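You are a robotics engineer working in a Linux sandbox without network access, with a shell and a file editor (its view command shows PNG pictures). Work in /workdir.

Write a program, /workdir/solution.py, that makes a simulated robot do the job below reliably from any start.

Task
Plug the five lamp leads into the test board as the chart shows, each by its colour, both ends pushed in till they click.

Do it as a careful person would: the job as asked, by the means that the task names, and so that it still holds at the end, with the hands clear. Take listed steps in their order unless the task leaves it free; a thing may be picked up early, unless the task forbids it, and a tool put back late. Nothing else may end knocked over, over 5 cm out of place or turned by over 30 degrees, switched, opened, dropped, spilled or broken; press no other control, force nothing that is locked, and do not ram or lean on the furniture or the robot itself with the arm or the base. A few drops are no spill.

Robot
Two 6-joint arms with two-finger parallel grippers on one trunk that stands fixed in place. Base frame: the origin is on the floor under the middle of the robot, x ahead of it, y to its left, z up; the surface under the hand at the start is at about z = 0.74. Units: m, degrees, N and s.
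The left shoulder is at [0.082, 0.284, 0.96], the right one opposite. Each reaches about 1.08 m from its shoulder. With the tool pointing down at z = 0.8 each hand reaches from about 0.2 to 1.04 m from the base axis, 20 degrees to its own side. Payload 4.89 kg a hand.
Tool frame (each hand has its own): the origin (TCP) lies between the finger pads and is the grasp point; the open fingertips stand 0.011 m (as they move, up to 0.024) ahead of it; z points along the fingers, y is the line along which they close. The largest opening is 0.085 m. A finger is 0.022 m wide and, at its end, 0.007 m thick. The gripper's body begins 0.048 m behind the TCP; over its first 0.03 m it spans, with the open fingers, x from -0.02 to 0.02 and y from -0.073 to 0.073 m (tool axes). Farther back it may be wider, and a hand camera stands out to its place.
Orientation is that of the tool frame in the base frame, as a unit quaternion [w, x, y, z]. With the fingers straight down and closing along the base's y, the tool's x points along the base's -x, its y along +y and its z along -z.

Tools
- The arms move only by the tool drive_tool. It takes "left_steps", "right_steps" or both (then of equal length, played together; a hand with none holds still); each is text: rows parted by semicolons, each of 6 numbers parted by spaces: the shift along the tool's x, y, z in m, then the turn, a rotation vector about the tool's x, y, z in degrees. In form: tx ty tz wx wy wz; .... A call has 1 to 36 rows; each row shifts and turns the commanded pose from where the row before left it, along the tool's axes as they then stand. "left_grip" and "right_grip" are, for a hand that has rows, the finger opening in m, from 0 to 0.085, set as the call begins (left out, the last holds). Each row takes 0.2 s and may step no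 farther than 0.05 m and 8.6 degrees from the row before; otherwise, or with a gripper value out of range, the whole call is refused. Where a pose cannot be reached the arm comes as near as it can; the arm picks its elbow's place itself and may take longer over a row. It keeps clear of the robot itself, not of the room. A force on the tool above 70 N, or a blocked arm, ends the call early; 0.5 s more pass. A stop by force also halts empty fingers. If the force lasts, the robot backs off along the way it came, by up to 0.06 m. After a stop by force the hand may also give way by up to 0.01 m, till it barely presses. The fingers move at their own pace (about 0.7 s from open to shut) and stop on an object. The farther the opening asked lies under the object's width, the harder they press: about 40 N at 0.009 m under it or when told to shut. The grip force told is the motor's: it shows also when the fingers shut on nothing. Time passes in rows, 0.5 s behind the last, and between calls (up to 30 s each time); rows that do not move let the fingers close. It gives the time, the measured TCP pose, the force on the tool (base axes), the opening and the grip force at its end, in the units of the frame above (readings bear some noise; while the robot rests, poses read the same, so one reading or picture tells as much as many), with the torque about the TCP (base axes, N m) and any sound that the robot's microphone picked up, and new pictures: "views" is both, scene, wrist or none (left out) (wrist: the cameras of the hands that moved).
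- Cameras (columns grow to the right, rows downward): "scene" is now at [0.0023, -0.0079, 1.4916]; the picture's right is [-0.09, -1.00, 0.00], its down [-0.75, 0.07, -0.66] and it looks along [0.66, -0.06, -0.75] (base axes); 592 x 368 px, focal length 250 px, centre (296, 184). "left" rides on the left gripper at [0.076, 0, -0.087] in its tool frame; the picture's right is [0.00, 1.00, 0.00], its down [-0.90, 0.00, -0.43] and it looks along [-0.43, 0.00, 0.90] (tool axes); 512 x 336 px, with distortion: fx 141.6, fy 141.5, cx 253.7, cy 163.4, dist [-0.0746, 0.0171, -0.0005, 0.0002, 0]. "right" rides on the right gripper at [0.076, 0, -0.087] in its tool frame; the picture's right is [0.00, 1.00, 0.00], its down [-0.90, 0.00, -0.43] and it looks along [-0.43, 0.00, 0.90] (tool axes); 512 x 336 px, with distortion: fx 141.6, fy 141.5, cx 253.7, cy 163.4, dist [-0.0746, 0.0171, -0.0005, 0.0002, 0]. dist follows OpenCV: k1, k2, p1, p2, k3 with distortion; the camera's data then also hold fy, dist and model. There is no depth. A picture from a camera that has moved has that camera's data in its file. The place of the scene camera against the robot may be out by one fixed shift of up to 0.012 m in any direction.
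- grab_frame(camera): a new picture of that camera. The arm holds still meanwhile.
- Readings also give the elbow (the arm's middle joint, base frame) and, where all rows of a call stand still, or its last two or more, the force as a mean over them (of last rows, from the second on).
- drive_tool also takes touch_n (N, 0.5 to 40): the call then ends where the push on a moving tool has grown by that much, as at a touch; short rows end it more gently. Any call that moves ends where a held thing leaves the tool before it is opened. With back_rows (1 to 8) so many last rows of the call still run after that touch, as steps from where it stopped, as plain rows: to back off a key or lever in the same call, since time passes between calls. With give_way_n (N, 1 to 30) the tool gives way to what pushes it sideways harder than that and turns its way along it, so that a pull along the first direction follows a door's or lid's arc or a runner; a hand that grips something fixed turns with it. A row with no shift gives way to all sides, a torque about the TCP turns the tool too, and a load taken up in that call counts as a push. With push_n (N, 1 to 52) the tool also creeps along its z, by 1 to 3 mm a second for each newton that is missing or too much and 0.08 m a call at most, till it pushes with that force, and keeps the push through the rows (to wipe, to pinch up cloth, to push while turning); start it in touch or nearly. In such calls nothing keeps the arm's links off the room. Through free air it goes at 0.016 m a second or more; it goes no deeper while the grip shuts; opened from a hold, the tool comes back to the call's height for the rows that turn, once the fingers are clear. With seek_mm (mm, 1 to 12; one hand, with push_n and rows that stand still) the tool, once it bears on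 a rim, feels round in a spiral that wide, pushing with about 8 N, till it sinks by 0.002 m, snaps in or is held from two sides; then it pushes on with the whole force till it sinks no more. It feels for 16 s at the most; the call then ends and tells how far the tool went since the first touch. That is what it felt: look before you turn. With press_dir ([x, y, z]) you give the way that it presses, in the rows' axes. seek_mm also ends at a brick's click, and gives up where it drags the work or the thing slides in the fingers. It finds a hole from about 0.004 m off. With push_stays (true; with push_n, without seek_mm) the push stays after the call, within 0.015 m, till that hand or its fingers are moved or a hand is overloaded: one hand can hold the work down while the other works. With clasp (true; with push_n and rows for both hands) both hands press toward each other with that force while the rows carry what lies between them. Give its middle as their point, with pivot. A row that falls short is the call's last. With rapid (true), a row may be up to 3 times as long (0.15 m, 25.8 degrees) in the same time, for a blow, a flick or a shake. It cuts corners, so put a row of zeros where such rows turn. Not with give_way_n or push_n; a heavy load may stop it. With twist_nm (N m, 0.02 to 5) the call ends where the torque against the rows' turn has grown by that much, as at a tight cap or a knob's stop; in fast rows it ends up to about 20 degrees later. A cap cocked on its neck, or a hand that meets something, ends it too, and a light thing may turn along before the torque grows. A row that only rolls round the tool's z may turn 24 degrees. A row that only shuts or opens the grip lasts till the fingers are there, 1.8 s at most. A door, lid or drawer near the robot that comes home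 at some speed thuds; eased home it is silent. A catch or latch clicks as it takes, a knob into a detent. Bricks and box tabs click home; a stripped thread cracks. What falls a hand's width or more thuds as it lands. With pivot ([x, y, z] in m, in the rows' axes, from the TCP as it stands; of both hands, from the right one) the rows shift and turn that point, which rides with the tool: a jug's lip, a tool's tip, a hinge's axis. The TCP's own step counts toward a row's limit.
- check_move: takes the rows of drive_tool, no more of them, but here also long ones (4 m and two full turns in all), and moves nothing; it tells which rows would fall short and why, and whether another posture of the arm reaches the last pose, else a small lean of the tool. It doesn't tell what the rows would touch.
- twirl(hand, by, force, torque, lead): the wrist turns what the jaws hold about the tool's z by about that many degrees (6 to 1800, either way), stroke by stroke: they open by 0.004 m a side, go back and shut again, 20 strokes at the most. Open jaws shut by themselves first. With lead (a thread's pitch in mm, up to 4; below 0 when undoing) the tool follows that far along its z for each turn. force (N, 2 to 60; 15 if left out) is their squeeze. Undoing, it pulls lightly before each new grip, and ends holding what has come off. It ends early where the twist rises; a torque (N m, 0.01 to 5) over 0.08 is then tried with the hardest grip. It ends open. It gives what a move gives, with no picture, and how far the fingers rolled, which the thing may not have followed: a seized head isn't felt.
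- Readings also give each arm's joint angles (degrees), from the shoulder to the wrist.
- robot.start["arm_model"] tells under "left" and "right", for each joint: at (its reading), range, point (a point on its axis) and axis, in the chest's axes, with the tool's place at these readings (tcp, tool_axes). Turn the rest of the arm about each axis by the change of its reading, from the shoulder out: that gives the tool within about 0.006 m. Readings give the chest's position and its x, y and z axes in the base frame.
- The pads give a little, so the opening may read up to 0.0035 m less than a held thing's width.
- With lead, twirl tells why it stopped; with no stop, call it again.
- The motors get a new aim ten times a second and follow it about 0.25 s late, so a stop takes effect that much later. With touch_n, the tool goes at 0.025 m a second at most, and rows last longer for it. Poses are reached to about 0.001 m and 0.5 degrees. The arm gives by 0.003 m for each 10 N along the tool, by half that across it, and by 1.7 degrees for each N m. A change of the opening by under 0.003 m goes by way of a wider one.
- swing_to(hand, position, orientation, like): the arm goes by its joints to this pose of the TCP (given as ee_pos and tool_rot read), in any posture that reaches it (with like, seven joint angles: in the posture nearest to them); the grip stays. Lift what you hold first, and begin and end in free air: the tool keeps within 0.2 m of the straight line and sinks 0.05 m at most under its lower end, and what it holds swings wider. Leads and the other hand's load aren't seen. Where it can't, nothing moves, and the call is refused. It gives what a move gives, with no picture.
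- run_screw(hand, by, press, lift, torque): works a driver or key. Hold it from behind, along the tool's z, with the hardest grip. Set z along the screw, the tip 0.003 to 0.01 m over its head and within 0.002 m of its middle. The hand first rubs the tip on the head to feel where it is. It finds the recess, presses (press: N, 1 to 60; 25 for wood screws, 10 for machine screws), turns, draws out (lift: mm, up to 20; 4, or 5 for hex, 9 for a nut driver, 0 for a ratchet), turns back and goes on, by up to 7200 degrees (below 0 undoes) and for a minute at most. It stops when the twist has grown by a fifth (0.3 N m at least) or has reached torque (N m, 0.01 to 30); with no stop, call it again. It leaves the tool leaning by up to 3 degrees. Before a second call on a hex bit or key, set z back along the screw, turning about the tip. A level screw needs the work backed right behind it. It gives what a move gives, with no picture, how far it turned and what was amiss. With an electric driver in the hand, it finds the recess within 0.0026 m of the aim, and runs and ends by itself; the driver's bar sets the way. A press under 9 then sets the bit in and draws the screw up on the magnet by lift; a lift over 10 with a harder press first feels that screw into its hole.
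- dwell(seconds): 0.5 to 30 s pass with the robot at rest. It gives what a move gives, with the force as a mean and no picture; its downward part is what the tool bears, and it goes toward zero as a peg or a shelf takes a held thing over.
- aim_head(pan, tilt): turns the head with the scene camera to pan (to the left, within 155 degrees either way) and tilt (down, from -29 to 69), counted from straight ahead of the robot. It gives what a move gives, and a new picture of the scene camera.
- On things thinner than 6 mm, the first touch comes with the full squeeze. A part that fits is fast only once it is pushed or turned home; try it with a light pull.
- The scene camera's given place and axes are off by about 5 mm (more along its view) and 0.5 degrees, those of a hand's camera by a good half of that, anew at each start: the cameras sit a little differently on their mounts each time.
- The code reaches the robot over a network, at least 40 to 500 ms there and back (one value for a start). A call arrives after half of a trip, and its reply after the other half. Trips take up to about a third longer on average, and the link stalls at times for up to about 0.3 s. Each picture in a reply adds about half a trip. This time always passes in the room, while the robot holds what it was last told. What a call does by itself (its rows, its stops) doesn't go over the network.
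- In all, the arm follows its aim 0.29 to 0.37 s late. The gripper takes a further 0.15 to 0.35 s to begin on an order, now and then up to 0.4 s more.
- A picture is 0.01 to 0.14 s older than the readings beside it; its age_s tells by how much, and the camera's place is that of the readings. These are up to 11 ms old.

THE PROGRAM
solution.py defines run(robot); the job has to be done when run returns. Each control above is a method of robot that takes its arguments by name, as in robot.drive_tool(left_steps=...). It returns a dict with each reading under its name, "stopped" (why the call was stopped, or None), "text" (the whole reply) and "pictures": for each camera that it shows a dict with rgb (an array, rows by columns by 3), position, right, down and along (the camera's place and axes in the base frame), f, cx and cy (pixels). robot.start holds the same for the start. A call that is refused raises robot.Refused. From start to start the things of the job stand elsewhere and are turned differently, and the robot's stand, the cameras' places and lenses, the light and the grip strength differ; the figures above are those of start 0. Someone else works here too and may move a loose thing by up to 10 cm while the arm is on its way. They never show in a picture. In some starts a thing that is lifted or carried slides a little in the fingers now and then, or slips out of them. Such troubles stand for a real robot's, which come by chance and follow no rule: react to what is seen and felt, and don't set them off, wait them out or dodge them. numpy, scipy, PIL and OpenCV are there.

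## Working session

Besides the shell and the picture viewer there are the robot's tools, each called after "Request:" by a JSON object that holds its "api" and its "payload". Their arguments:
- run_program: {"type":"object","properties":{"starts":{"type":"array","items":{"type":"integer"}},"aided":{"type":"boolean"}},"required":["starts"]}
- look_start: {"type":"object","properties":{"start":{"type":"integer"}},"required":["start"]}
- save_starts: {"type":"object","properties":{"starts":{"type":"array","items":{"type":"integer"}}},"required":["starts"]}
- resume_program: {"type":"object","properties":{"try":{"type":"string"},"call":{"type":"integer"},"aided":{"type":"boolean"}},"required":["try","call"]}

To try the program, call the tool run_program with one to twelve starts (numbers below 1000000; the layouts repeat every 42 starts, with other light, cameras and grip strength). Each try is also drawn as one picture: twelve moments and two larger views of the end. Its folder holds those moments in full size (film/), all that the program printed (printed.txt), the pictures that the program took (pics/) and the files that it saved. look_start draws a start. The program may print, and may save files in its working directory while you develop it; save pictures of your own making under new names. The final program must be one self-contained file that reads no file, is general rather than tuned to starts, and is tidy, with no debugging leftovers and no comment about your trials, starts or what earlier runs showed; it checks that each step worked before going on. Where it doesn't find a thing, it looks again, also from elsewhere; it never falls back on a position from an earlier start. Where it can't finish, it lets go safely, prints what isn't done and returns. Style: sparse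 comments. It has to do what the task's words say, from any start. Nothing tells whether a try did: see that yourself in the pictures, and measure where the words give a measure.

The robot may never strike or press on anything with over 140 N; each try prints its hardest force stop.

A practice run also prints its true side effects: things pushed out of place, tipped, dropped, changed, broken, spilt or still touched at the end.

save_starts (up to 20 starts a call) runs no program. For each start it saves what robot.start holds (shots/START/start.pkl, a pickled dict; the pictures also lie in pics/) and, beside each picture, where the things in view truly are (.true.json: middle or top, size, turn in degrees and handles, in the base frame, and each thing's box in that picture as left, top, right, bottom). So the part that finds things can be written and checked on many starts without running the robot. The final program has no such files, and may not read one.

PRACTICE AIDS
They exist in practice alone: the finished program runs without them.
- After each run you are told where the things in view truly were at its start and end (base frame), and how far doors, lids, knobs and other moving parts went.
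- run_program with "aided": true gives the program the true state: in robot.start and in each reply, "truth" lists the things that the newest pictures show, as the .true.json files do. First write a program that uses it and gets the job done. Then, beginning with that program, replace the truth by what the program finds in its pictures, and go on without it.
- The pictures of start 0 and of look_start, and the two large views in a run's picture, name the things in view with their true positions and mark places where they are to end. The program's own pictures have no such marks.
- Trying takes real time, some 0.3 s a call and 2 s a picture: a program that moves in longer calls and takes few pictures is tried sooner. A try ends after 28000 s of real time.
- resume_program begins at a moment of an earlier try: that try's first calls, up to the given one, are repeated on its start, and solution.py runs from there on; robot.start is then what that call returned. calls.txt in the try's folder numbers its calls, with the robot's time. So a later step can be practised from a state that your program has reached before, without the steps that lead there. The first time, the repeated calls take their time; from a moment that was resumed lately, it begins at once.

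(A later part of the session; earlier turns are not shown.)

View /workdir/dev/m.png

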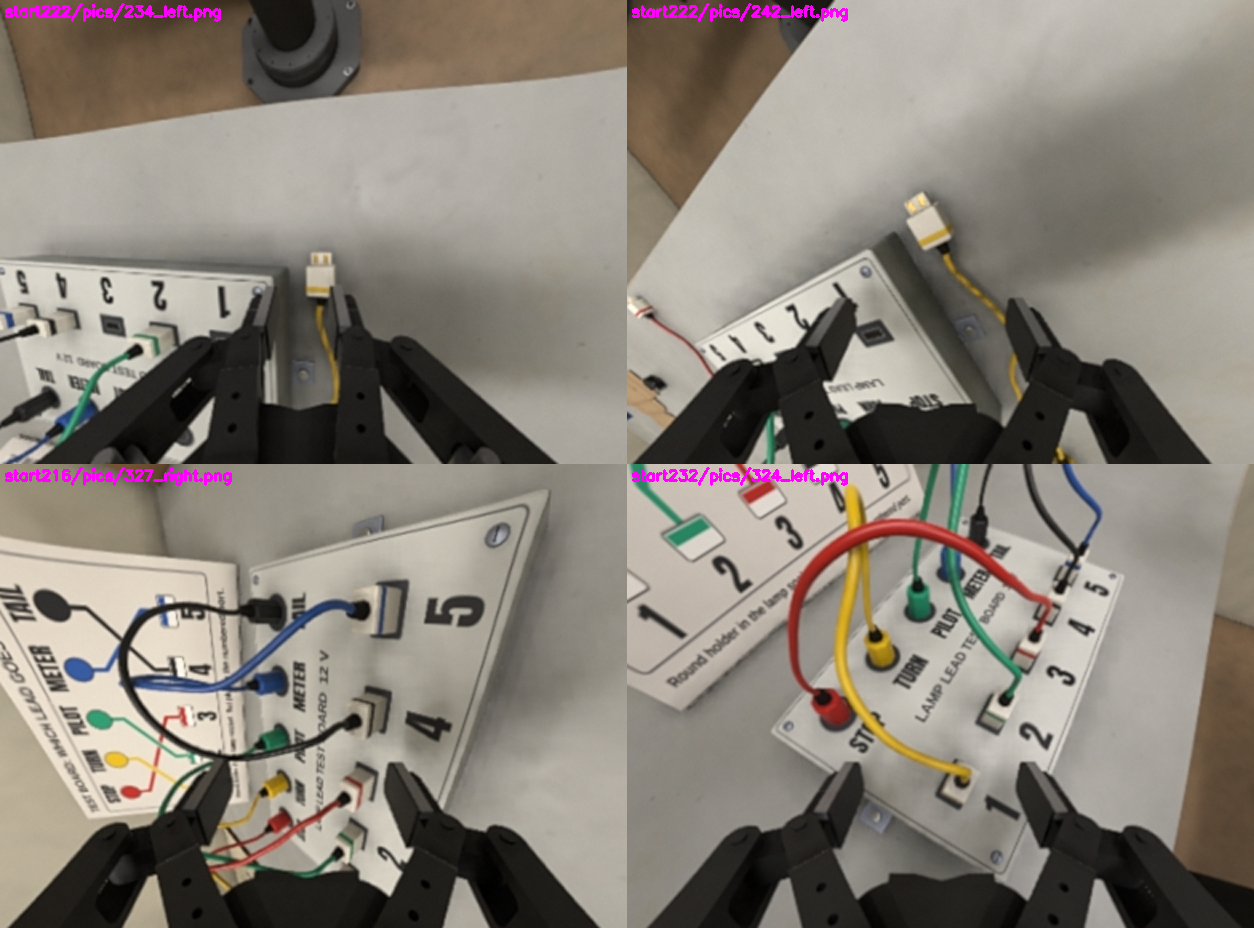

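Request:
{"api": "run_program", "payload": {"starts": [234,235,236,237,238,239,240,241,242,243,244,245]}}

```text
start 234: the program ran to its end; ended at 1152 s after 312 calls; force stops 0; side effects: none; picture: runs/026_start234/film.png
truly, at the start (base frame, m): red lamp lead middle [0.71, -0.252, 0.744]; red holder plug middle [0.859, -0.276, 0.75], turned -99.0 degrees; red banded flat plug middle [0.562, -0.229, 0.747], turned -99.0 degrees; yellow lamp lead middle [0.702, 0.265, 0.744]; yellow holder plug middle [0.852, 0.275, 0.75], turned -86.0 degrees; yellow banded flat plug middle [0.552, 0.255, 0.747], turned -86.0 degrees; green lamp lead middle [0.732, 0.404, 0.744]; green holder plug middle [0.88, 0.435, 0.75], turned -78.0 degrees; green banded flat plug middle [0.585, 0.374, 0.747], turned -78.0 degrees; blue lamp lead middle [0.679, -0.136, 0.744]; blue holder plug middle [0.824, -0.092, 0.75], turned -73.0 degrees; blue banded flat plug middle [0.536, -0.18, 0.747], turned -73.0 degrees; black lamp lead middle [0.645, 0.363, 0.744]; black holder plug middle [0.784, 0.422, 0.75], turned -71.0 degrees; black banded flat plug middle [0.498, 0.327, 0.747], turned -71.0 degrees
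truly, at the end (base frame, m): red lamp lead middle [0.677, 0.152, 0.846]; red holder plug middle [0.74, 0.19, 0.786], turned 170.0 degrees; red banded flat plug middle [0.636, 0.07, 0.787], turned -90.0 degrees; yellow lamp lead middle [0.692, 0.137, 0.856]; yellow holder plug middle [0.74, 0.13, 0.786], turned -90.0 degrees; yellow banded flat plug middle [0.636, 0.19, 0.787], turned -89.0 degrees; green lamp lead middle [0.693, 0.101, 0.866]; green holder plug middle [0.74, 0.07, 0.786], turned -90.0 degrees; green banded flat plug middle [0.636, 0.13, 0.787], turned -89.0 degrees; blue lamp lead middle [0.695, -0.011, 0.862]; blue holder plug middle [0.74, 0.01, 0.786], turned -103.0 degrees; blue banded flat plug middle [0.636, -0.05, 0.787], turned -90.0 degrees; black lamp lead middle [0.692, -0.035, 0.865]; black holder plug middle [0.74, -0.05, 0.786], turned -88.0 degrees; black banded flat plug middle [0.636, 0.01, 0.787], turned -90.0 degrees; brown mailer left front ear middle [0.532, -0.748, 0.741], turned to -0.0 degrees (shut 90.0, open 0.0)
truly, parts that move: brown mailer left front ear turns from 90 (shut) to 0 (open) degrees: -0 at the start, -0 to -0 on the way, -0 at the end; brown mailer left inner wall turns from 90 (shut) to 0 (open) degrees: -0 at the start, -0 to -0 on the way, -0 at the end
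All five leads are plugged in.

start 235: the program ran to its end; ended at 972 s after 306 calls; force stops 0; side effects: none; picture: runs/026_start235/film.png
truly, at the start (base frame, m): red lamp lead middle [0.632, -0.499, 0.744]; red holder plug middle [0.778, -0.461, 0.75], turned -75.0 degrees; red banded flat plug middle [0.487, -0.537, 0.747], turned -75.0 degrees; yellow lamp lead middle [0.613, 0.097, 0.744]; yellow holder plug middle [0.757, 0.053, 0.75], turned -107.0 degrees; yellow banded flat plug middle [0.469, 0.139, 0.747], turned -107.0 degrees; green lamp lead middle [0.603, 0.265, 0.744]; green holder plug middle [0.752, 0.293, 0.75], turned -79.0 degrees; green banded flat plug middle [0.456, 0.238, 0.747], turned -79.0 degrees; blue lamp lead middle [0.605, -0.395, 0.744]; blue holder plug middle [0.755, -0.417, 0.75], turned -98.0 degrees; blue banded flat plug middle [0.457, -0.374, 0.747], turned -98.0 degrees; black lamp lead middle [0.681, 0.226, 0.744]; black holder plug middle [0.83, 0.251, 0.75], turned -81.0 degrees; black banded flat plug middle [0.533, 0.202, 0.747], turned -81.0 degrees; lamp holder middle [0.56, 0.53, 0.76], turned -90.0 degrees
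truly, at the end (base frame, m): red lamp lead middle [0.648, -0.072, 0.86]; red holder plug middle [0.69, -0.01, 0.786], turned -35.0 degrees; red banded flat plug middle [0.586, -0.13, 0.787], turned -89.0 degrees; yellow lamp lead middle [0.643, -0.037, 0.864]; yellow holder plug middle [0.69, -0.07, 0.786], turned -89.0 degrees; yellow banded flat plug middle [0.586, -0.01, 0.787], turned -91.0 degrees; green lamp lead middle [0.649, -0.105, 0.863]; green holder plug middle [0.69, -0.13, 0.786], turned -55.0 degrees; green banded flat plug middle [0.586, -0.07, 0.787], turned -90.0 degrees; blue lamp lead middle [0.649, -0.214, 0.862]; blue holder plug middle [0.69, -0.191, 0.787], turned -91.0 degrees; blue banded flat plug middle [0.586, -0.25, 0.788], turned -90.0 degrees; black lamp lead middle [0.645, -0.211, 0.863]; black holder plug middle [0.69, -0.251, 0.786], turned -107.0 degrees; black banded flat plug middle [0.585, -0.19, 0.787], turned -90.0 degrees; coiled holder lead middle [0.57, -0.75, 0.749], turned -60.0 degrees
All five leads are plugged in.

start 236: the program ran to its end; ended at 936 s after 291 calls; force stops 0; side effects: none; picture: runs/026_start236/film.png
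truly, at the start (base frame, m): red lamp lead middle [0.702, -0.378, 0.744]; red holder plug middle [0.853, -0.369, 0.75], turned -87.0 degrees; red banded flat plug middle [0.553, -0.387, 0.747], turned -87.0 degrees; yellow lamp lead middle [0.72, 0.191, 0.744]; yellow holder plug middle [0.868, 0.162, 0.75], turned -101.0 degrees; yellow banded flat plug middle [0.573, 0.22, 0.747], turned -101.0 degrees; green lamp lead middle [0.733, 0.322, 0.744]; green holder plug middle [0.88, 0.29, 0.75], turned -102.0 degrees; green banded flat plug middle [0.586, 0.354, 0.747], turned -102.0 degrees; blue lamp lead middle [0.615, -0.335, 0.744]; blue holder plug middle [0.765, -0.355, 0.75], turned -97.0 degrees; blue banded flat plug middle [0.466, -0.316, 0.747], turned -97.0 degrees; black lamp lead middle [0.74, 0.247, 0.744]; black holder plug middle [0.888, 0.217, 0.75], turned -102.0 degrees; black banded flat plug middle [0.593, 0.278, 0.747], turned -102.0 degrees; wiring chart middle [0.907, -0.126, 0.873], turned -89.0 degrees
truly, at the end (base frame, m): red lamp lead middle [0.645, -0.017, 0.86]; red holder plug middle [0.69, 0.04, 0.787], turned -32.0 degrees; red banded flat plug middle [0.586, -0.08, 0.787], turned -90.0 degrees; yellow lamp lead middle [0.647, 0.016, 0.859]; yellow holder plug middle [0.69, -0.02, 0.786], turned -90.0 degrees; yellow banded flat plug middle [0.585, 0.04, 0.787], turned -90.0 degrees; green lamp lead middle [0.647, -0.051, 0.864]; green holder plug middle [0.691, -0.08, 0.786], turned -89.0 degrees; green banded flat plug middle [0.586, -0.02, 0.787], turned -90.0 degrees; blue lamp lead middle [0.651, -0.166, 0.861]; blue holder plug middle [0.69, -0.14, 0.786], turned -59.0 degrees; blue banded flat plug middle [0.586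, -0.2, 0.787], turned -90.0 degrees; black lamp lead middle [0.644, -0.159, 0.862]; black holder plug middle [0.69, -0.2, 0.786], turned -105.0 degrees; black banded flat plug middle [0.585, -0.14, 0.787], turned -90.0 degrees; coiled holder lead middle [0.57, -0.7, 0.749], turned -60.0 degrees
All five leads are plugged in.

start 237: the program ran to its end; ended at 963 s after 306 calls; force stops 0; side effects: none; picture: runs/026_start237/film.png
truly, at the start (base frame, m): red lamp lead middle [0.563, -0.288, 0.744]; red holder plug middle [0.714, -0.302, 0.75], turned -95.0 degrees; red banded flat plug middle [0.414, -0.275, 0.747], turned -95.0 degrees; yellow lamp lead middle [0.587, 0.259, 0.744]; yellow holder plug middle [0.738, 0.272, 0.75], turned -85.0 degrees; yellow banded flat plug middle [0.438, 0.246, 0.747], turned -85.0 degrees; green lamp lead middle [0.683, 0.349, 0.745]; green holder plug middle [0.835, 0.357, 0.75], turned -84.0 degrees; green banded flat plug middle [0.535, 0.328, 0.747], turned -84.0 degrees; blue lamp lead middle [0.544, -0.199, 0.744]; blue holder plug middle [0.694, -0.178, 0.75], turned -82.0 degrees; blue banded flat plug middle [0.396, -0.22, 0.747], turned -82.0 degrees; black lamp lead middle [0.624, 0.34, 0.744]; black holder plug middle [0.776, 0.341, 0.75], turned -88.0 degrees; black banded flat plug middle [0.475, 0.333, 0.747], turned -88.0 degrees; wiring chart middle [0.869, -0.057, 0.873], turned -95.0 degrees
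truly, at the end (base frame, m): red lamp lead middle [0.583, 0.091, 0.859]; red holder plug middle [0.64, 0.14, 0.786], turned -119.0 degrees; red banded flat plug middle [0.536, 0.02, 0.787], turned -90.0 degrees; yellow lamp lead middle [0.599, 0.108, 0.861]; yellow holder plug middle [0.64, 0.08, 0.786], turned -90.0 degrees; yellow banded flat plug middle [0.536, 0.14, 0.787], turned -89.0 degrees; green lamp lead middle [0.597, 0.053, 0.864]; green holder plug middle [0.641, 0.02, 0.787], turned -60.0 degrees; green banded flat plug middle [0.536, 0.08, 0.787], turned -90.0 degrees; blue lamp lead middle [0.597, -0.063, 0.861]; blue holder plug middle [0.64, -0.04, 0.786], turned -81.0 degrees; blue banded flat plug middle [0.536, -0.1, 0.787], turned -90.0 degrees; black lamp lead middle [0.597, -0.061, 0.862]; black holder plug middle [0.64, -0.1, 0.786], turned -88.0 degrees; black banded flat plug middle [0.536, -0.04, 0.787], turned -89.0 degrees; lamp holder middle [0.51, 0.68, 0.76], turned -90.0 degrees
truly, parts that move: brown mailer left inner wall turns from 90 (shut) to 0 (open) degrees: -0 at the start, -0 to -0 on the way, -0 at the end
Setback: the green holder plug is not where it was.
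All five leads are plugged in.

start 238: the program ran to its end; ended at 1128 s after 325 calls; force stops 0; side effects: none; picture: runs/026_start238/film.png
truly, at the start (base frame, m): red lamp lead middle [0.644, -0.417, 0.744]; red holder plug middle [0.79, -0.454, 0.75], turned -104.0 degrees; red banded flat plug middle [0.499, -0.379, 0.747], turned -104.0 degrees; yellow lamp lead middle [0.728, 0.165, 0.744]; yellow holder plug middle [0.878, 0.169, 0.75], turned -89.0 degrees; yellow banded flat plug middle [0.578, 0.161, 0.747], turned -89.0 degrees; green lamp lead middle [0.685, 0.299, 0.744]; green holder plug middle [0.837, 0.299, 0.75], turned -90.0 degrees; green banded flat plug middle [0.536, 0.299, 0.747], turned -90.0 degrees; blue lamp lead middle [0.678, -0.259, 0.746]; blue holder plug middle [0.829, -0.282, 0.75], turned -103.0 degrees; blue banded flat plug middle [0.535, -0.215, 0.747], turned -103.0 degrees; black lamp lead middle [0.636, 0.197, 0.744]; black holder plug middle [0.787, 0.195, 0.75], turned -91.0 degrees; black banded flat plug middle [0.486, 0.199, 0.747], turned -91.0 degrees; lamp holder middle [0.61, 0.58, 0.76], turned -90.0 degrees
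truly, at the end (base frame, m): red lamp lead middle [0.679, -0.005, 0.856]; red holder plug middle [0.74, 0.04, 0.786], turned -153.0 degrees; red banded flat plug middle [0.636, -0.08, 0.787], turned -90.0 degrees; yellow lamp lead middle [0.695, 0.002, 0.863]; yellow holder plug middle [0.74, -0.02, 0.786], turned -75.0 degrees; yellow banded flat plug middle [0.636, 0.04, 0.787], turned -90.0 degrees; green lamp lead middle [0.697, -0.059, 0.862]; green holder plug middle [0.74, -0.08, 0.786], turned -31.0 degrees; green banded flat plug middle [0.636, -0.02, 0.787], turned -89.0 degrees; blue lamp lead middle [0.69, -0.171, 0.864]; blue holder plug middle [0.74, -0.14, 0.786], turned -136.0 degrees; blue banded flat plug middle [0.636, -0.2, 0.787], turned -91.0 degrees; black lamp lead middle [0.694, -0.159, 0.864]; black holder plug middle [0.74, -0.2, 0.786], turned -148.0 degrees; black banded flat plug middle [0.636, -0.14, 0.787], turned -89.0 degrees; lamp holder middle [0.61, 0.58, 0.76], turned -90.0 degrees
All five leads are plugged in.

start 239: the program ran to its end; ended at 1320 s after 371 calls; force stops 0; side effects: none; picture: runs/026_start239/film.png
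truly, at the start (base frame, m): red lamp lead middle [0.644, -0.404, 0.744]; red holder plug middle [0.795, -0.416, 0.75], turned -94.0 degrees; red banded flat plug middle [0.495, -0.394, 0.748], turned -94.0 degrees; yellow lamp lead middle [0.631, 0.144, 0.744]; yellow holder plug middle [0.776, 0.185, 0.75], turned -74.0 degrees; yellow banded flat plug middle [0.487, 0.102, 0.747], turned -74.0 degrees; green lamp lead middle [0.632, 0.239, 0.744]; green holder plug middle [0.783, 0.258, 0.75], turned -80.0 degrees; green banded flat plug middle [0.486, 0.207, 0.747], turned -80.0 degrees; blue lamp lead middle [0.551, -0.373, 0.744]; blue holder plug middle [0.696, -0.328, 0.75], turned -72.0 degrees; blue banded flat plug middle [0.408, -0.418, 0.747], turned -72.0 degrees; black lamp lead middle [0.545, 0.222, 0.744]; black holder plug middle [0.695, 0.231, 0.75], turned -86.0 degrees; black banded flat plug middle [0.395, 0.212, 0.747], turned -86.0 degrees; wiring chart middle [0.87, -0.12, 0.873], turned -95.0 degrees
truly, at the end (base frame, m): red lamp lead middle [0.583, -0.011, 0.86]; red holder plug middle [0.64, 0.04, 0.786], turned -117.0 degrees; red banded flat plug middle [0.536, -0.08, 0.787], turned -90.0 degrees; yellow lamp lead middle [0.593, 0.004, 0.859]; yellow holder plug middle [0.64, -0.02, 0.786], turned -110.0 degrees; yellow banded flat plug middle [0.536, 0.04, 0.787], turned -91.0 degrees; green lamp lead middle [0.599, -0.046, 0.863]; green holder plug middle [0.641, -0.08, 0.786], turned -57.0 degrees; green banded flat plug middle [0.536, -0.02, 0.787], turned -89.0 degrees; blue lamp lead middle [0.599, -0.165, 0.862]; blue holder plug middle [0.64, -0.141, 0.787], turned -91.0 degrees; blue banded flat plug middle [0.536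, -0.2, 0.787], turned -89.0 degrees; black lamp lead middle [0.594, -0.161, 0.863]; black holder plug middle [0.64, -0.2, 0.786], turned -105.0 degrees; black banded flat plug middle [0.535, -0.14, 0.787], turned -90.0 degrees; lamp holder middle [0.51, 0.58, 0.76], turned -90.0 degrees
All five leads are plugged in.

start 240: the program ran to its end; ended at 1085 s after 303 calls; force stops 0; side effects: none; picture: runs/026_start240/film.png
truly, at the start (base frame, m): red lamp lead middle [0.653, -0.299, 0.744]; red holder plug middle [0.791, -0.238, 0.75], turned -66.0 degrees; red banded flat plug middle [0.516, -0.36, 0.747], turned -66.0 degrees; yellow lamp lead middle [0.761, 0.319, 0.744]; yellow holder plug middle [0.912, 0.323, 0.75], turned -88.0 degrees; yellow banded flat plug middle [0.611, 0.315, 0.747], turned -88.0 degrees; green lamp lead middle [0.683, 0.353, 0.744]; green holder plug middle [0.834, 0.353, 0.75], turned -90.0 degrees; green banded flat plug middle [0.533, 0.353, 0.747], turned -90.0 degrees; blue lamp lead middle [0.635, -0.138, 0.744]; blue holder plug middle [0.786, -0.142, 0.75], turned -91.0 degrees; blue banded flat plug middle [0.485, -0.134, 0.747], turned -91.0 degrees; black lamp lead middle [0.651, 0.43, 0.744]; black holder plug middle [0.8, 0.452, 0.75], turned -81.0 degrees; black banded flat plug middle [0.503, 0.407, 0.747], turned -81.0 degrees; lamp holder middle [0.61, 0.73, 0.76], turned -90.0 degrees
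truly, at the end (base frame, m): red lamp lead middle [0.674, 0.151, 0.846]; red holder plug middle [0.74, 0.19, 0.786], turned -162.0 degrees; red banded flat plug middle [0.636, 0.07, 0.787], turned -89.0 degrees; yellow lamp lead middle [0.692, 0.146, 0.861]; yellow holder plug middle [0.74, 0.13, 0.786], turned -91.0 degrees; yellow banded flat plug middle [0.636, 0.19, 0.787], turned -90.0 degrees; green lamp lead middle [0.698, 0.094, 0.862]; green holder plug middle [0.74, 0.07, 0.786], turned -38.0 degrees; green banded flat plug middle [0.635, 0.13, 0.787], turned -90.0 degrees; blue lamp lead middle [0.7, -0.016, 0.862]; blue holder plug middle [0.74, 0.01, 0.786], turned -62.0 degrees; blue banded flat plug middle [0.636, -0.05, 0.787], turned -90.0 degrees; black lamp lead middle [0.693, -0.015, 0.863]; black holder plug middle [0.74, -0.05, 0.786], turned -104.0 degrees; black banded flat plug middle [0.636, 0.01, 0.787], turned -89.0 degrees; brown mailer left front ear middle [0.532, -0.748, 0.741], turned to -0.0 degrees (shut 90.0, open 0.0)
truly, parts that move: brown mailer left front ear turns from 90 (shut) to 0 (open) degrees: -0 at the start, -0 to -0 on the way, -0 at the end
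All five leads are plugged in.

start 241: the program ran to its end; ended at 1027 s after 303 calls; force stops 0; side effects: none; picture: runs/026_start241/film.png
truly, at the start (base frame, m): red lamp lead middle [0.661, -0.294, 0.744]; red holder plug middle [0.812, -0.304, 0.75], turned -94.0 degrees; red banded flat plug middle [0.512, -0.284, 0.747], turned -94.0 degrees; yellow lamp lead middle [0.733, 0.264, 0.744]; yellow holder plug middle [0.881, 0.296, 0.75], turned -78.0 degrees; yellow banded flat plug middle [0.586, 0.233, 0.747], turned -78.0 degrees; green lamp lead middle [0.748, 0.332, 0.744]; green holder plug middle [0.898, 0.35, 0.75], turned -83.0 degrees; green banded flat plug middle [0.599, 0.314, 0.747], turned -83.0 degrees; blue lamp lead middle [0.76, -0.243, 0.744]; blue holder plug middle [0.907, -0.276, 0.75], turned -102.0 degrees; blue banded flat plug middle [0.613, -0.211, 0.747], turned -102.0 degrees; black lamp lead middle [0.662, 0.354, 0.744]; black holder plug middle [0.81, 0.388, 0.75], turned -77.0 degrees; black banded flat plug middle [0.516, 0.32, 0.747], turned -77.0 degrees; wiring chart middle [0.926, 0.019, 0.873], turned -99.0 degrees
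truly, at the end (base frame, m): red lamp lead middle [0.673, 0.1, 0.846]; red holder plug middle [0.74, 0.14, 0.786], turned -148.0 degrees; red banded flat plug middle [0.636, 0.02, 0.787], turned -89.0 degrees; yellow lamp lead middle [0.704, 0.124, 0.832]; yellow holder plug middle [0.74, 0.08, 0.786], turned -89.0 degrees; yellow banded flat plug middle [0.636, 0.14, 0.787], turned -89.0 degrees; green lamp lead middle [0.698, 0.044, 0.862]; green holder plug middle [0.74, 0.02, 0.786], turned -45.0 degrees; green banded flat plug middle [0.636, 0.08, 0.787], turned -90.0 degrees; blue lamp lead middle [0.696, -0.063, 0.861]; blue holder plug middle [0.74, -0.04, 0.786], turned -106.0 degrees; blue banded flat plug middle [0.636, -0.1, 0.787], turned -90.0 degrees; black lamp lead middle [0.695, -0.058, 0.863]; black holder plug middle [0.74, -0.1, 0.786], turned -104.0 degrees; black banded flat plug middle [0.636, -0.04, 0.787], turned -89.0 degrees; brown mailer left front ear middle [0.532, -0.798, 0.741], turned to -0.0 degrees (shut 90.0, open 0.0)
truly, parts that move: brown mailer left front ear turns from 90 (shut) to 0 (open) degrees: -0 at the start, -0 to -0 on the way, -0 at the end
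All five leads are plugged in.

start 242: the program ran to its end; ended at 1017 s after 307 calls; force stops 0; side effects: none; picture: runs/026_start242/film.png
truly, at the start (base frame, m): red lamp lead middle [0.686, -0.284, 0.744]; red holder plug middle [0.835, -0.311, 0.75], turned -100.0 degrees; red banded flat plug middle [0.538, -0.258, 0.747], turned -100.0 degrees; yellow lamp lead middle [0.617, 0.203, 0.745]; yellow holder plug middle [0.768, 0.185, 0.75], turned -96.0 degrees; yellow banded flat plug middle [0.468, 0.216, 0.747], turned -96.0 degrees; green lamp lead middle [0.713, 0.351, 0.744]; green holder plug middle [0.86, 0.318, 0.75], turned -103.0 degrees; green banded flat plug middle [0.567, 0.385, 0.747], turned -103.0 degrees; blue lamp lead middle [0.58, -0.154, 0.744]; blue holder plug middle [0.727, -0.188, 0.75], turned -109.0 degrees; blue banded flat plug middle [0.441, -0.092, 0.747], turned -109.0 degrees; black lamp lead middle [0.649, 0.334, 0.745]; black holder plug middle [0.797, 0.367, 0.75], turned -79.0 degrees; black banded flat plug middle [0.504, 0.298, 0.747], turned -77.0 degrees; wiring chart middle [0.926, 0.014, 0.873], turned -92.0 degrees
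truly, at the end (base frame, m): red lamp lead middle [0.648, 0.082, 0.858]; red holder plug middle [0.69, 0.14, 0.786], turned -6.0 degrees; red banded flat plug middle [0.586, 0.02, 0.787], turned -90.0 degrees; yellow lamp lead middle [0.66, 0.126, 0.825]; yellow holder plug middle [0.69, 0.08, 0.786], turned -90.0 degrees; yellow banded flat plug middle [0.586, 0.14, 0.787], turned -90.0 degrees; green lamp lead middle [0.647, 0.048, 0.863]; green holder plug middle [0.69, 0.02, 0.786], turned -73.0 degrees; green banded flat plug middle [0.586, 0.08, 0.787], turned -90.0 degrees; blue lamp lead middle [0.647, -0.085, 0.865]; blue holder plug middle [0.69, -0.04, 0.786], turned -91.0 degrees; blue banded flat plug middle [0.586, -0.1, 0.787], turned -90.0 degrees; black lamp lead middle [0.651, -0.062, 0.863]; black holder plug middle [0.69, -0.1, 0.786], turned -163.0 degrees; black banded flat plug middle [0.586, -0.04, 0.787], turned -90.0 degrees; lamp holder middle [0.56, 0.68, 0.76], turned -90.0 degrees
All five leads are plugged in.

start 243: the program ran to its end; ended at 941 s after 291 calls; force stops 0; side effects: none; picture: runs/026_start243/film.png
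truly, at the start (base frame, m): red lamp lead middle [0.78, -0.332, 0.744]; red holder plug middle [0.926, -0.37, 0.75], turned -105.0 degrees; red banded flat plug middle [0.635, -0.294, 0.747], turned -105.0 degrees; yellow lamp lead middle [0.729, 0.236, 0.744]; yellow holder plug middle [0.869, 0.293, 0.75], turned -68.0 degrees; yellow banded flat plug middle [0.59, 0.179, 0.747], turned -68.0 degrees; green lamp lead middle [0.823, 0.449, 0.744]; green holder plug middle [0.974, 0.458, 0.75], turned -87.0 degrees; green banded flat plug middle [0.673, 0.441, 0.747], turned -87.0 degrees; blue lamp lead middle [0.877, -0.238, 0.744]; blue holder plug middle [1.025, -0.209, 0.75], turned -79.0 degrees; blue banded flat plug middle [0.73, -0.266, 0.747], turned -79.0 degrees; black lamp lead middle [0.829, 0.38, 0.744]; black holder plug middle [0.977, 0.408, 0.75], turned -79.0 degrees; black banded flat plug middle [0.682, 0.352, 0.747], turned -79.0 degrees; lamp holder middle [0.71, 0.68, 0.76], turned -90.0 degrees
truly, at the end (base frame, m): red lamp lead middle [0.797, 0.083, 0.856]; red holder plug middle [0.84, 0.14, 0.786], turned -16.0 degrees; red banded flat plug middle [0.736, 0.02, 0.787], turned -90.0 degrees; yellow lamp lead middle [0.799, 0.117, 0.856]; yellow holder plug middle [0.84, 0.08, 0.786], turned -60.0 degrees; yellow banded flat plug middle [0.736, 0.14, 0.787], turned -90.0 degrees; green lamp lead middle [0.801, 0.04, 0.858]; green holder plug middle [0.84, 0.02, 0.786], turned -13.0 degrees; green banded flat plug middle [0.736, 0.08, 0.787], turned -90.0 degrees; blue lamp lead middle [0.794, -0.06, 0.86]; blue holder plug middle [0.84, -0.04, 0.786], turned -125.0 degrees; blue banded flat plug middle [0.736, -0.1, 0.787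], turned -90.0 degrees; black lamp lead middle [0.795, -0.062, 0.863]; black holder plug middle [0.84, -0.101, 0.786], turned -76.0 degrees; black banded flat plug middle [0.736, -0.04, 0.787], turned -90.0 degrees; brown mailer left front ear middle [0.632, -0.798, 0.741], turned to -0.0 degrees (shut 90.0, open 0.0)
truly, parts that move: brown mailer left front ear turns from 90 (shut) to 0 (open) degrees: -0 at the start, -0 to -0 on the way, -0 at the end; brown mailer left inner wall turns from 90 (shut) to 0 (open) degrees: -0 at the start, -0 to -0 on the way, -0 at the end
All five leads are plugged in.

start 244: the program ran to its end; ended at 1049 s after 293 calls; force stops 0; side effects: none; picture: runs/026_start244/film.png
truly, at the start (base frame, m): red lamp lead middle [0.627, -0.41, 0.744]; red holder plug middle [0.777, -0.39, 0.75], turned -82.0 degrees; red banded flat plug middle [0.479, -0.43, 0.747], turned -82.0 degrees; yellow lamp lead middle [0.651, 0.163, 0.744]; yellow holder plug middle [0.801, 0.159, 0.75], turned -92.0 degrees; yellow banded flat plug middle [0.501, 0.167, 0.747], turned -91.0 degrees; green lamp lead middle [0.628, 0.319, 0.744]; green holder plug middle [0.777, 0.342, 0.75], turned -81.0 degrees; green banded flat plug middle [0.48, 0.295, 0.747], turned -81.0 degrees; blue lamp lead middle [0.602, -0.28, 0.744]; blue holder plug middle [0.747, -0.321, 0.75], turned -105.0 degrees; blue banded flat plug middle [0.457, -0.241, 0.747], turned -105.0 degrees; black lamp lead middle [0.586, 0.153, 0.746]; black holder plug middle [0.727, 0.204, 0.75], turned -69.0 degrees; black banded flat plug middle [0.445, 0.105, 0.747], turned -70.0 degrees; wiring chart middle [0.925, -0.169, 0.873], turned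 -85.0 degrees
truly, at the end (base frame, m): red lamp lead middle [0.631, -0.008, 0.858]; red holder plug middle [0.69, 0.04, 0.786], turned -123.0 degrees; red banded flat plug middle [0.586, -0.08, 0.787], turned -90.0 degrees; yellow lamp lead middle [0.648, 0.006, 0.862]; yellow holder plug middle [0.69, -0.02, 0.786], turned -91.0 degrees; yellow banded flat plug middle [0.586, 0.04, 0.787], turned -89.0 degrees; green lamp lead middle [0.648, -0.056, 0.862]; green holder plug middle [0.69, -0.08, 0.786], turned -52.0 degrees; green banded flat plug middle [0.586, -0.02, 0.787], turned -89.0 degrees; blue lamp lead middle [0.646, -0.167, 0.862]; blue holder plug middle [0.69, -0.14, 0.786], turned -95.0 degrees; blue banded flat plug middle [0.585, -0.2, 0.787], turned -90.0 degrees; black lamp lead middle [0.646, -0.161, 0.863]; black holder plug middle [0.69, -0.201, 0.786], turned -119.0 degrees; black banded flat plug middle [0.586, -0.14, 0.787], turned -90.0 degrees; lamp holder middle [0.56, 0.58, 0.76], turned -90.0 degrees
All five leads are plugged in.

start 245: the program ran to its end; ended at 1065 s after 294 calls; force stops 0; side effects: none; picture: runs/026_start245/film.png
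truly, at the start (base frame, m): red lamp lead middle [0.699, -0.278, 0.744]; red holder plug middle [0.85, -0.272, 0.75], turned -87.0 degrees; red banded flat plug middle [0.549, -0.285, 0.747], turned -87.0 degrees; yellow lamp lead middle [0.65, 0.203, 0.745]; yellow holder plug middle [0.796, 0.239, 0.75], turned -76.0 degrees; yellow banded flat plug middle [0.505, 0.164, 0.747], turned -76.0 degrees; green lamp lead middle [0.73, 0.307, 0.744]; green holder plug middle [0.881, 0.31, 0.75], turned -89.0 degrees; green banded flat plug middle [0.58, 0.304, 0.747], turned -89.0 degrees; blue lamp lead middle [0.734, -0.21, 0.744]; blue holder plug middle [0.885, -0.205, 0.75], turned -88.0 degrees; blue banded flat plug middle [0.584, -0.215, 0.747], turned -88.0 degrees; black lamp lead middle [0.675, 0.371, 0.744]; black holder plug middle [0.826, 0.384, 0.75], turned -85.0 degrees; black banded flat plug middle [0.526, 0.359, 0.747], turned -85.0 degrees; wiring chart middle [0.951, 0.044, 0.873], turned -89.0 degrees
truly, at the end (base frame, m): red lamp lead middle [0.698, 0.08, 0.858]; red holder plug middle [0.74, 0.14, 0.786], turned -35.0 degrees; red banded flat plug middle [0.636, 0.02, 0.787], turned -91.0 degrees; yellow lamp lead middle [0.7, 0.127, 0.858]; yellow holder plug middle [0.74, 0.08, 0.786], turned -88.0 degrees; yellow banded flat plug middle [0.636, 0.14, 0.788], turned -90.0 degrees; green lamp lead middle [0.698, 0.046, 0.863]; green holder plug middle [0.741, 0.02, 0.787], turned -68.0 degrees; green banded flat plug middle [0.635, 0.08, 0.787], turned -90.0 degrees; blue lamp lead middle [0.699, -0.066, 0.862]; blue holder plug middle [0.741, -0.04, 0.786], turned -80.0 degrees; blue banded flat plug middle [0.636, -0.1, 0.787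], turned -90.0 degrees; black lamp lead middle [0.694, -0.063, 0.863]; black holder plug middle [0.74, -0.1, 0.786], turned -91.0 degrees; black banded flat plug middle [0.635, -0.04, 0.787], turned -90.0 degrees; lamp holder middle [0.61, 0.68, 0.76], turned -90.0 degrees
truly, parts that move: brown mailer left front ear turns from 90 (shut) to 0 (open) degrees: -0 at the start, -0 to -0 on the way, -0 at the end; brown mailer left inner wall turns from 90 (shut) to 0 (open) degrees: -0 at the start, -0 to -0 on the way, -0 at the end
All five leads are plugged in.
```

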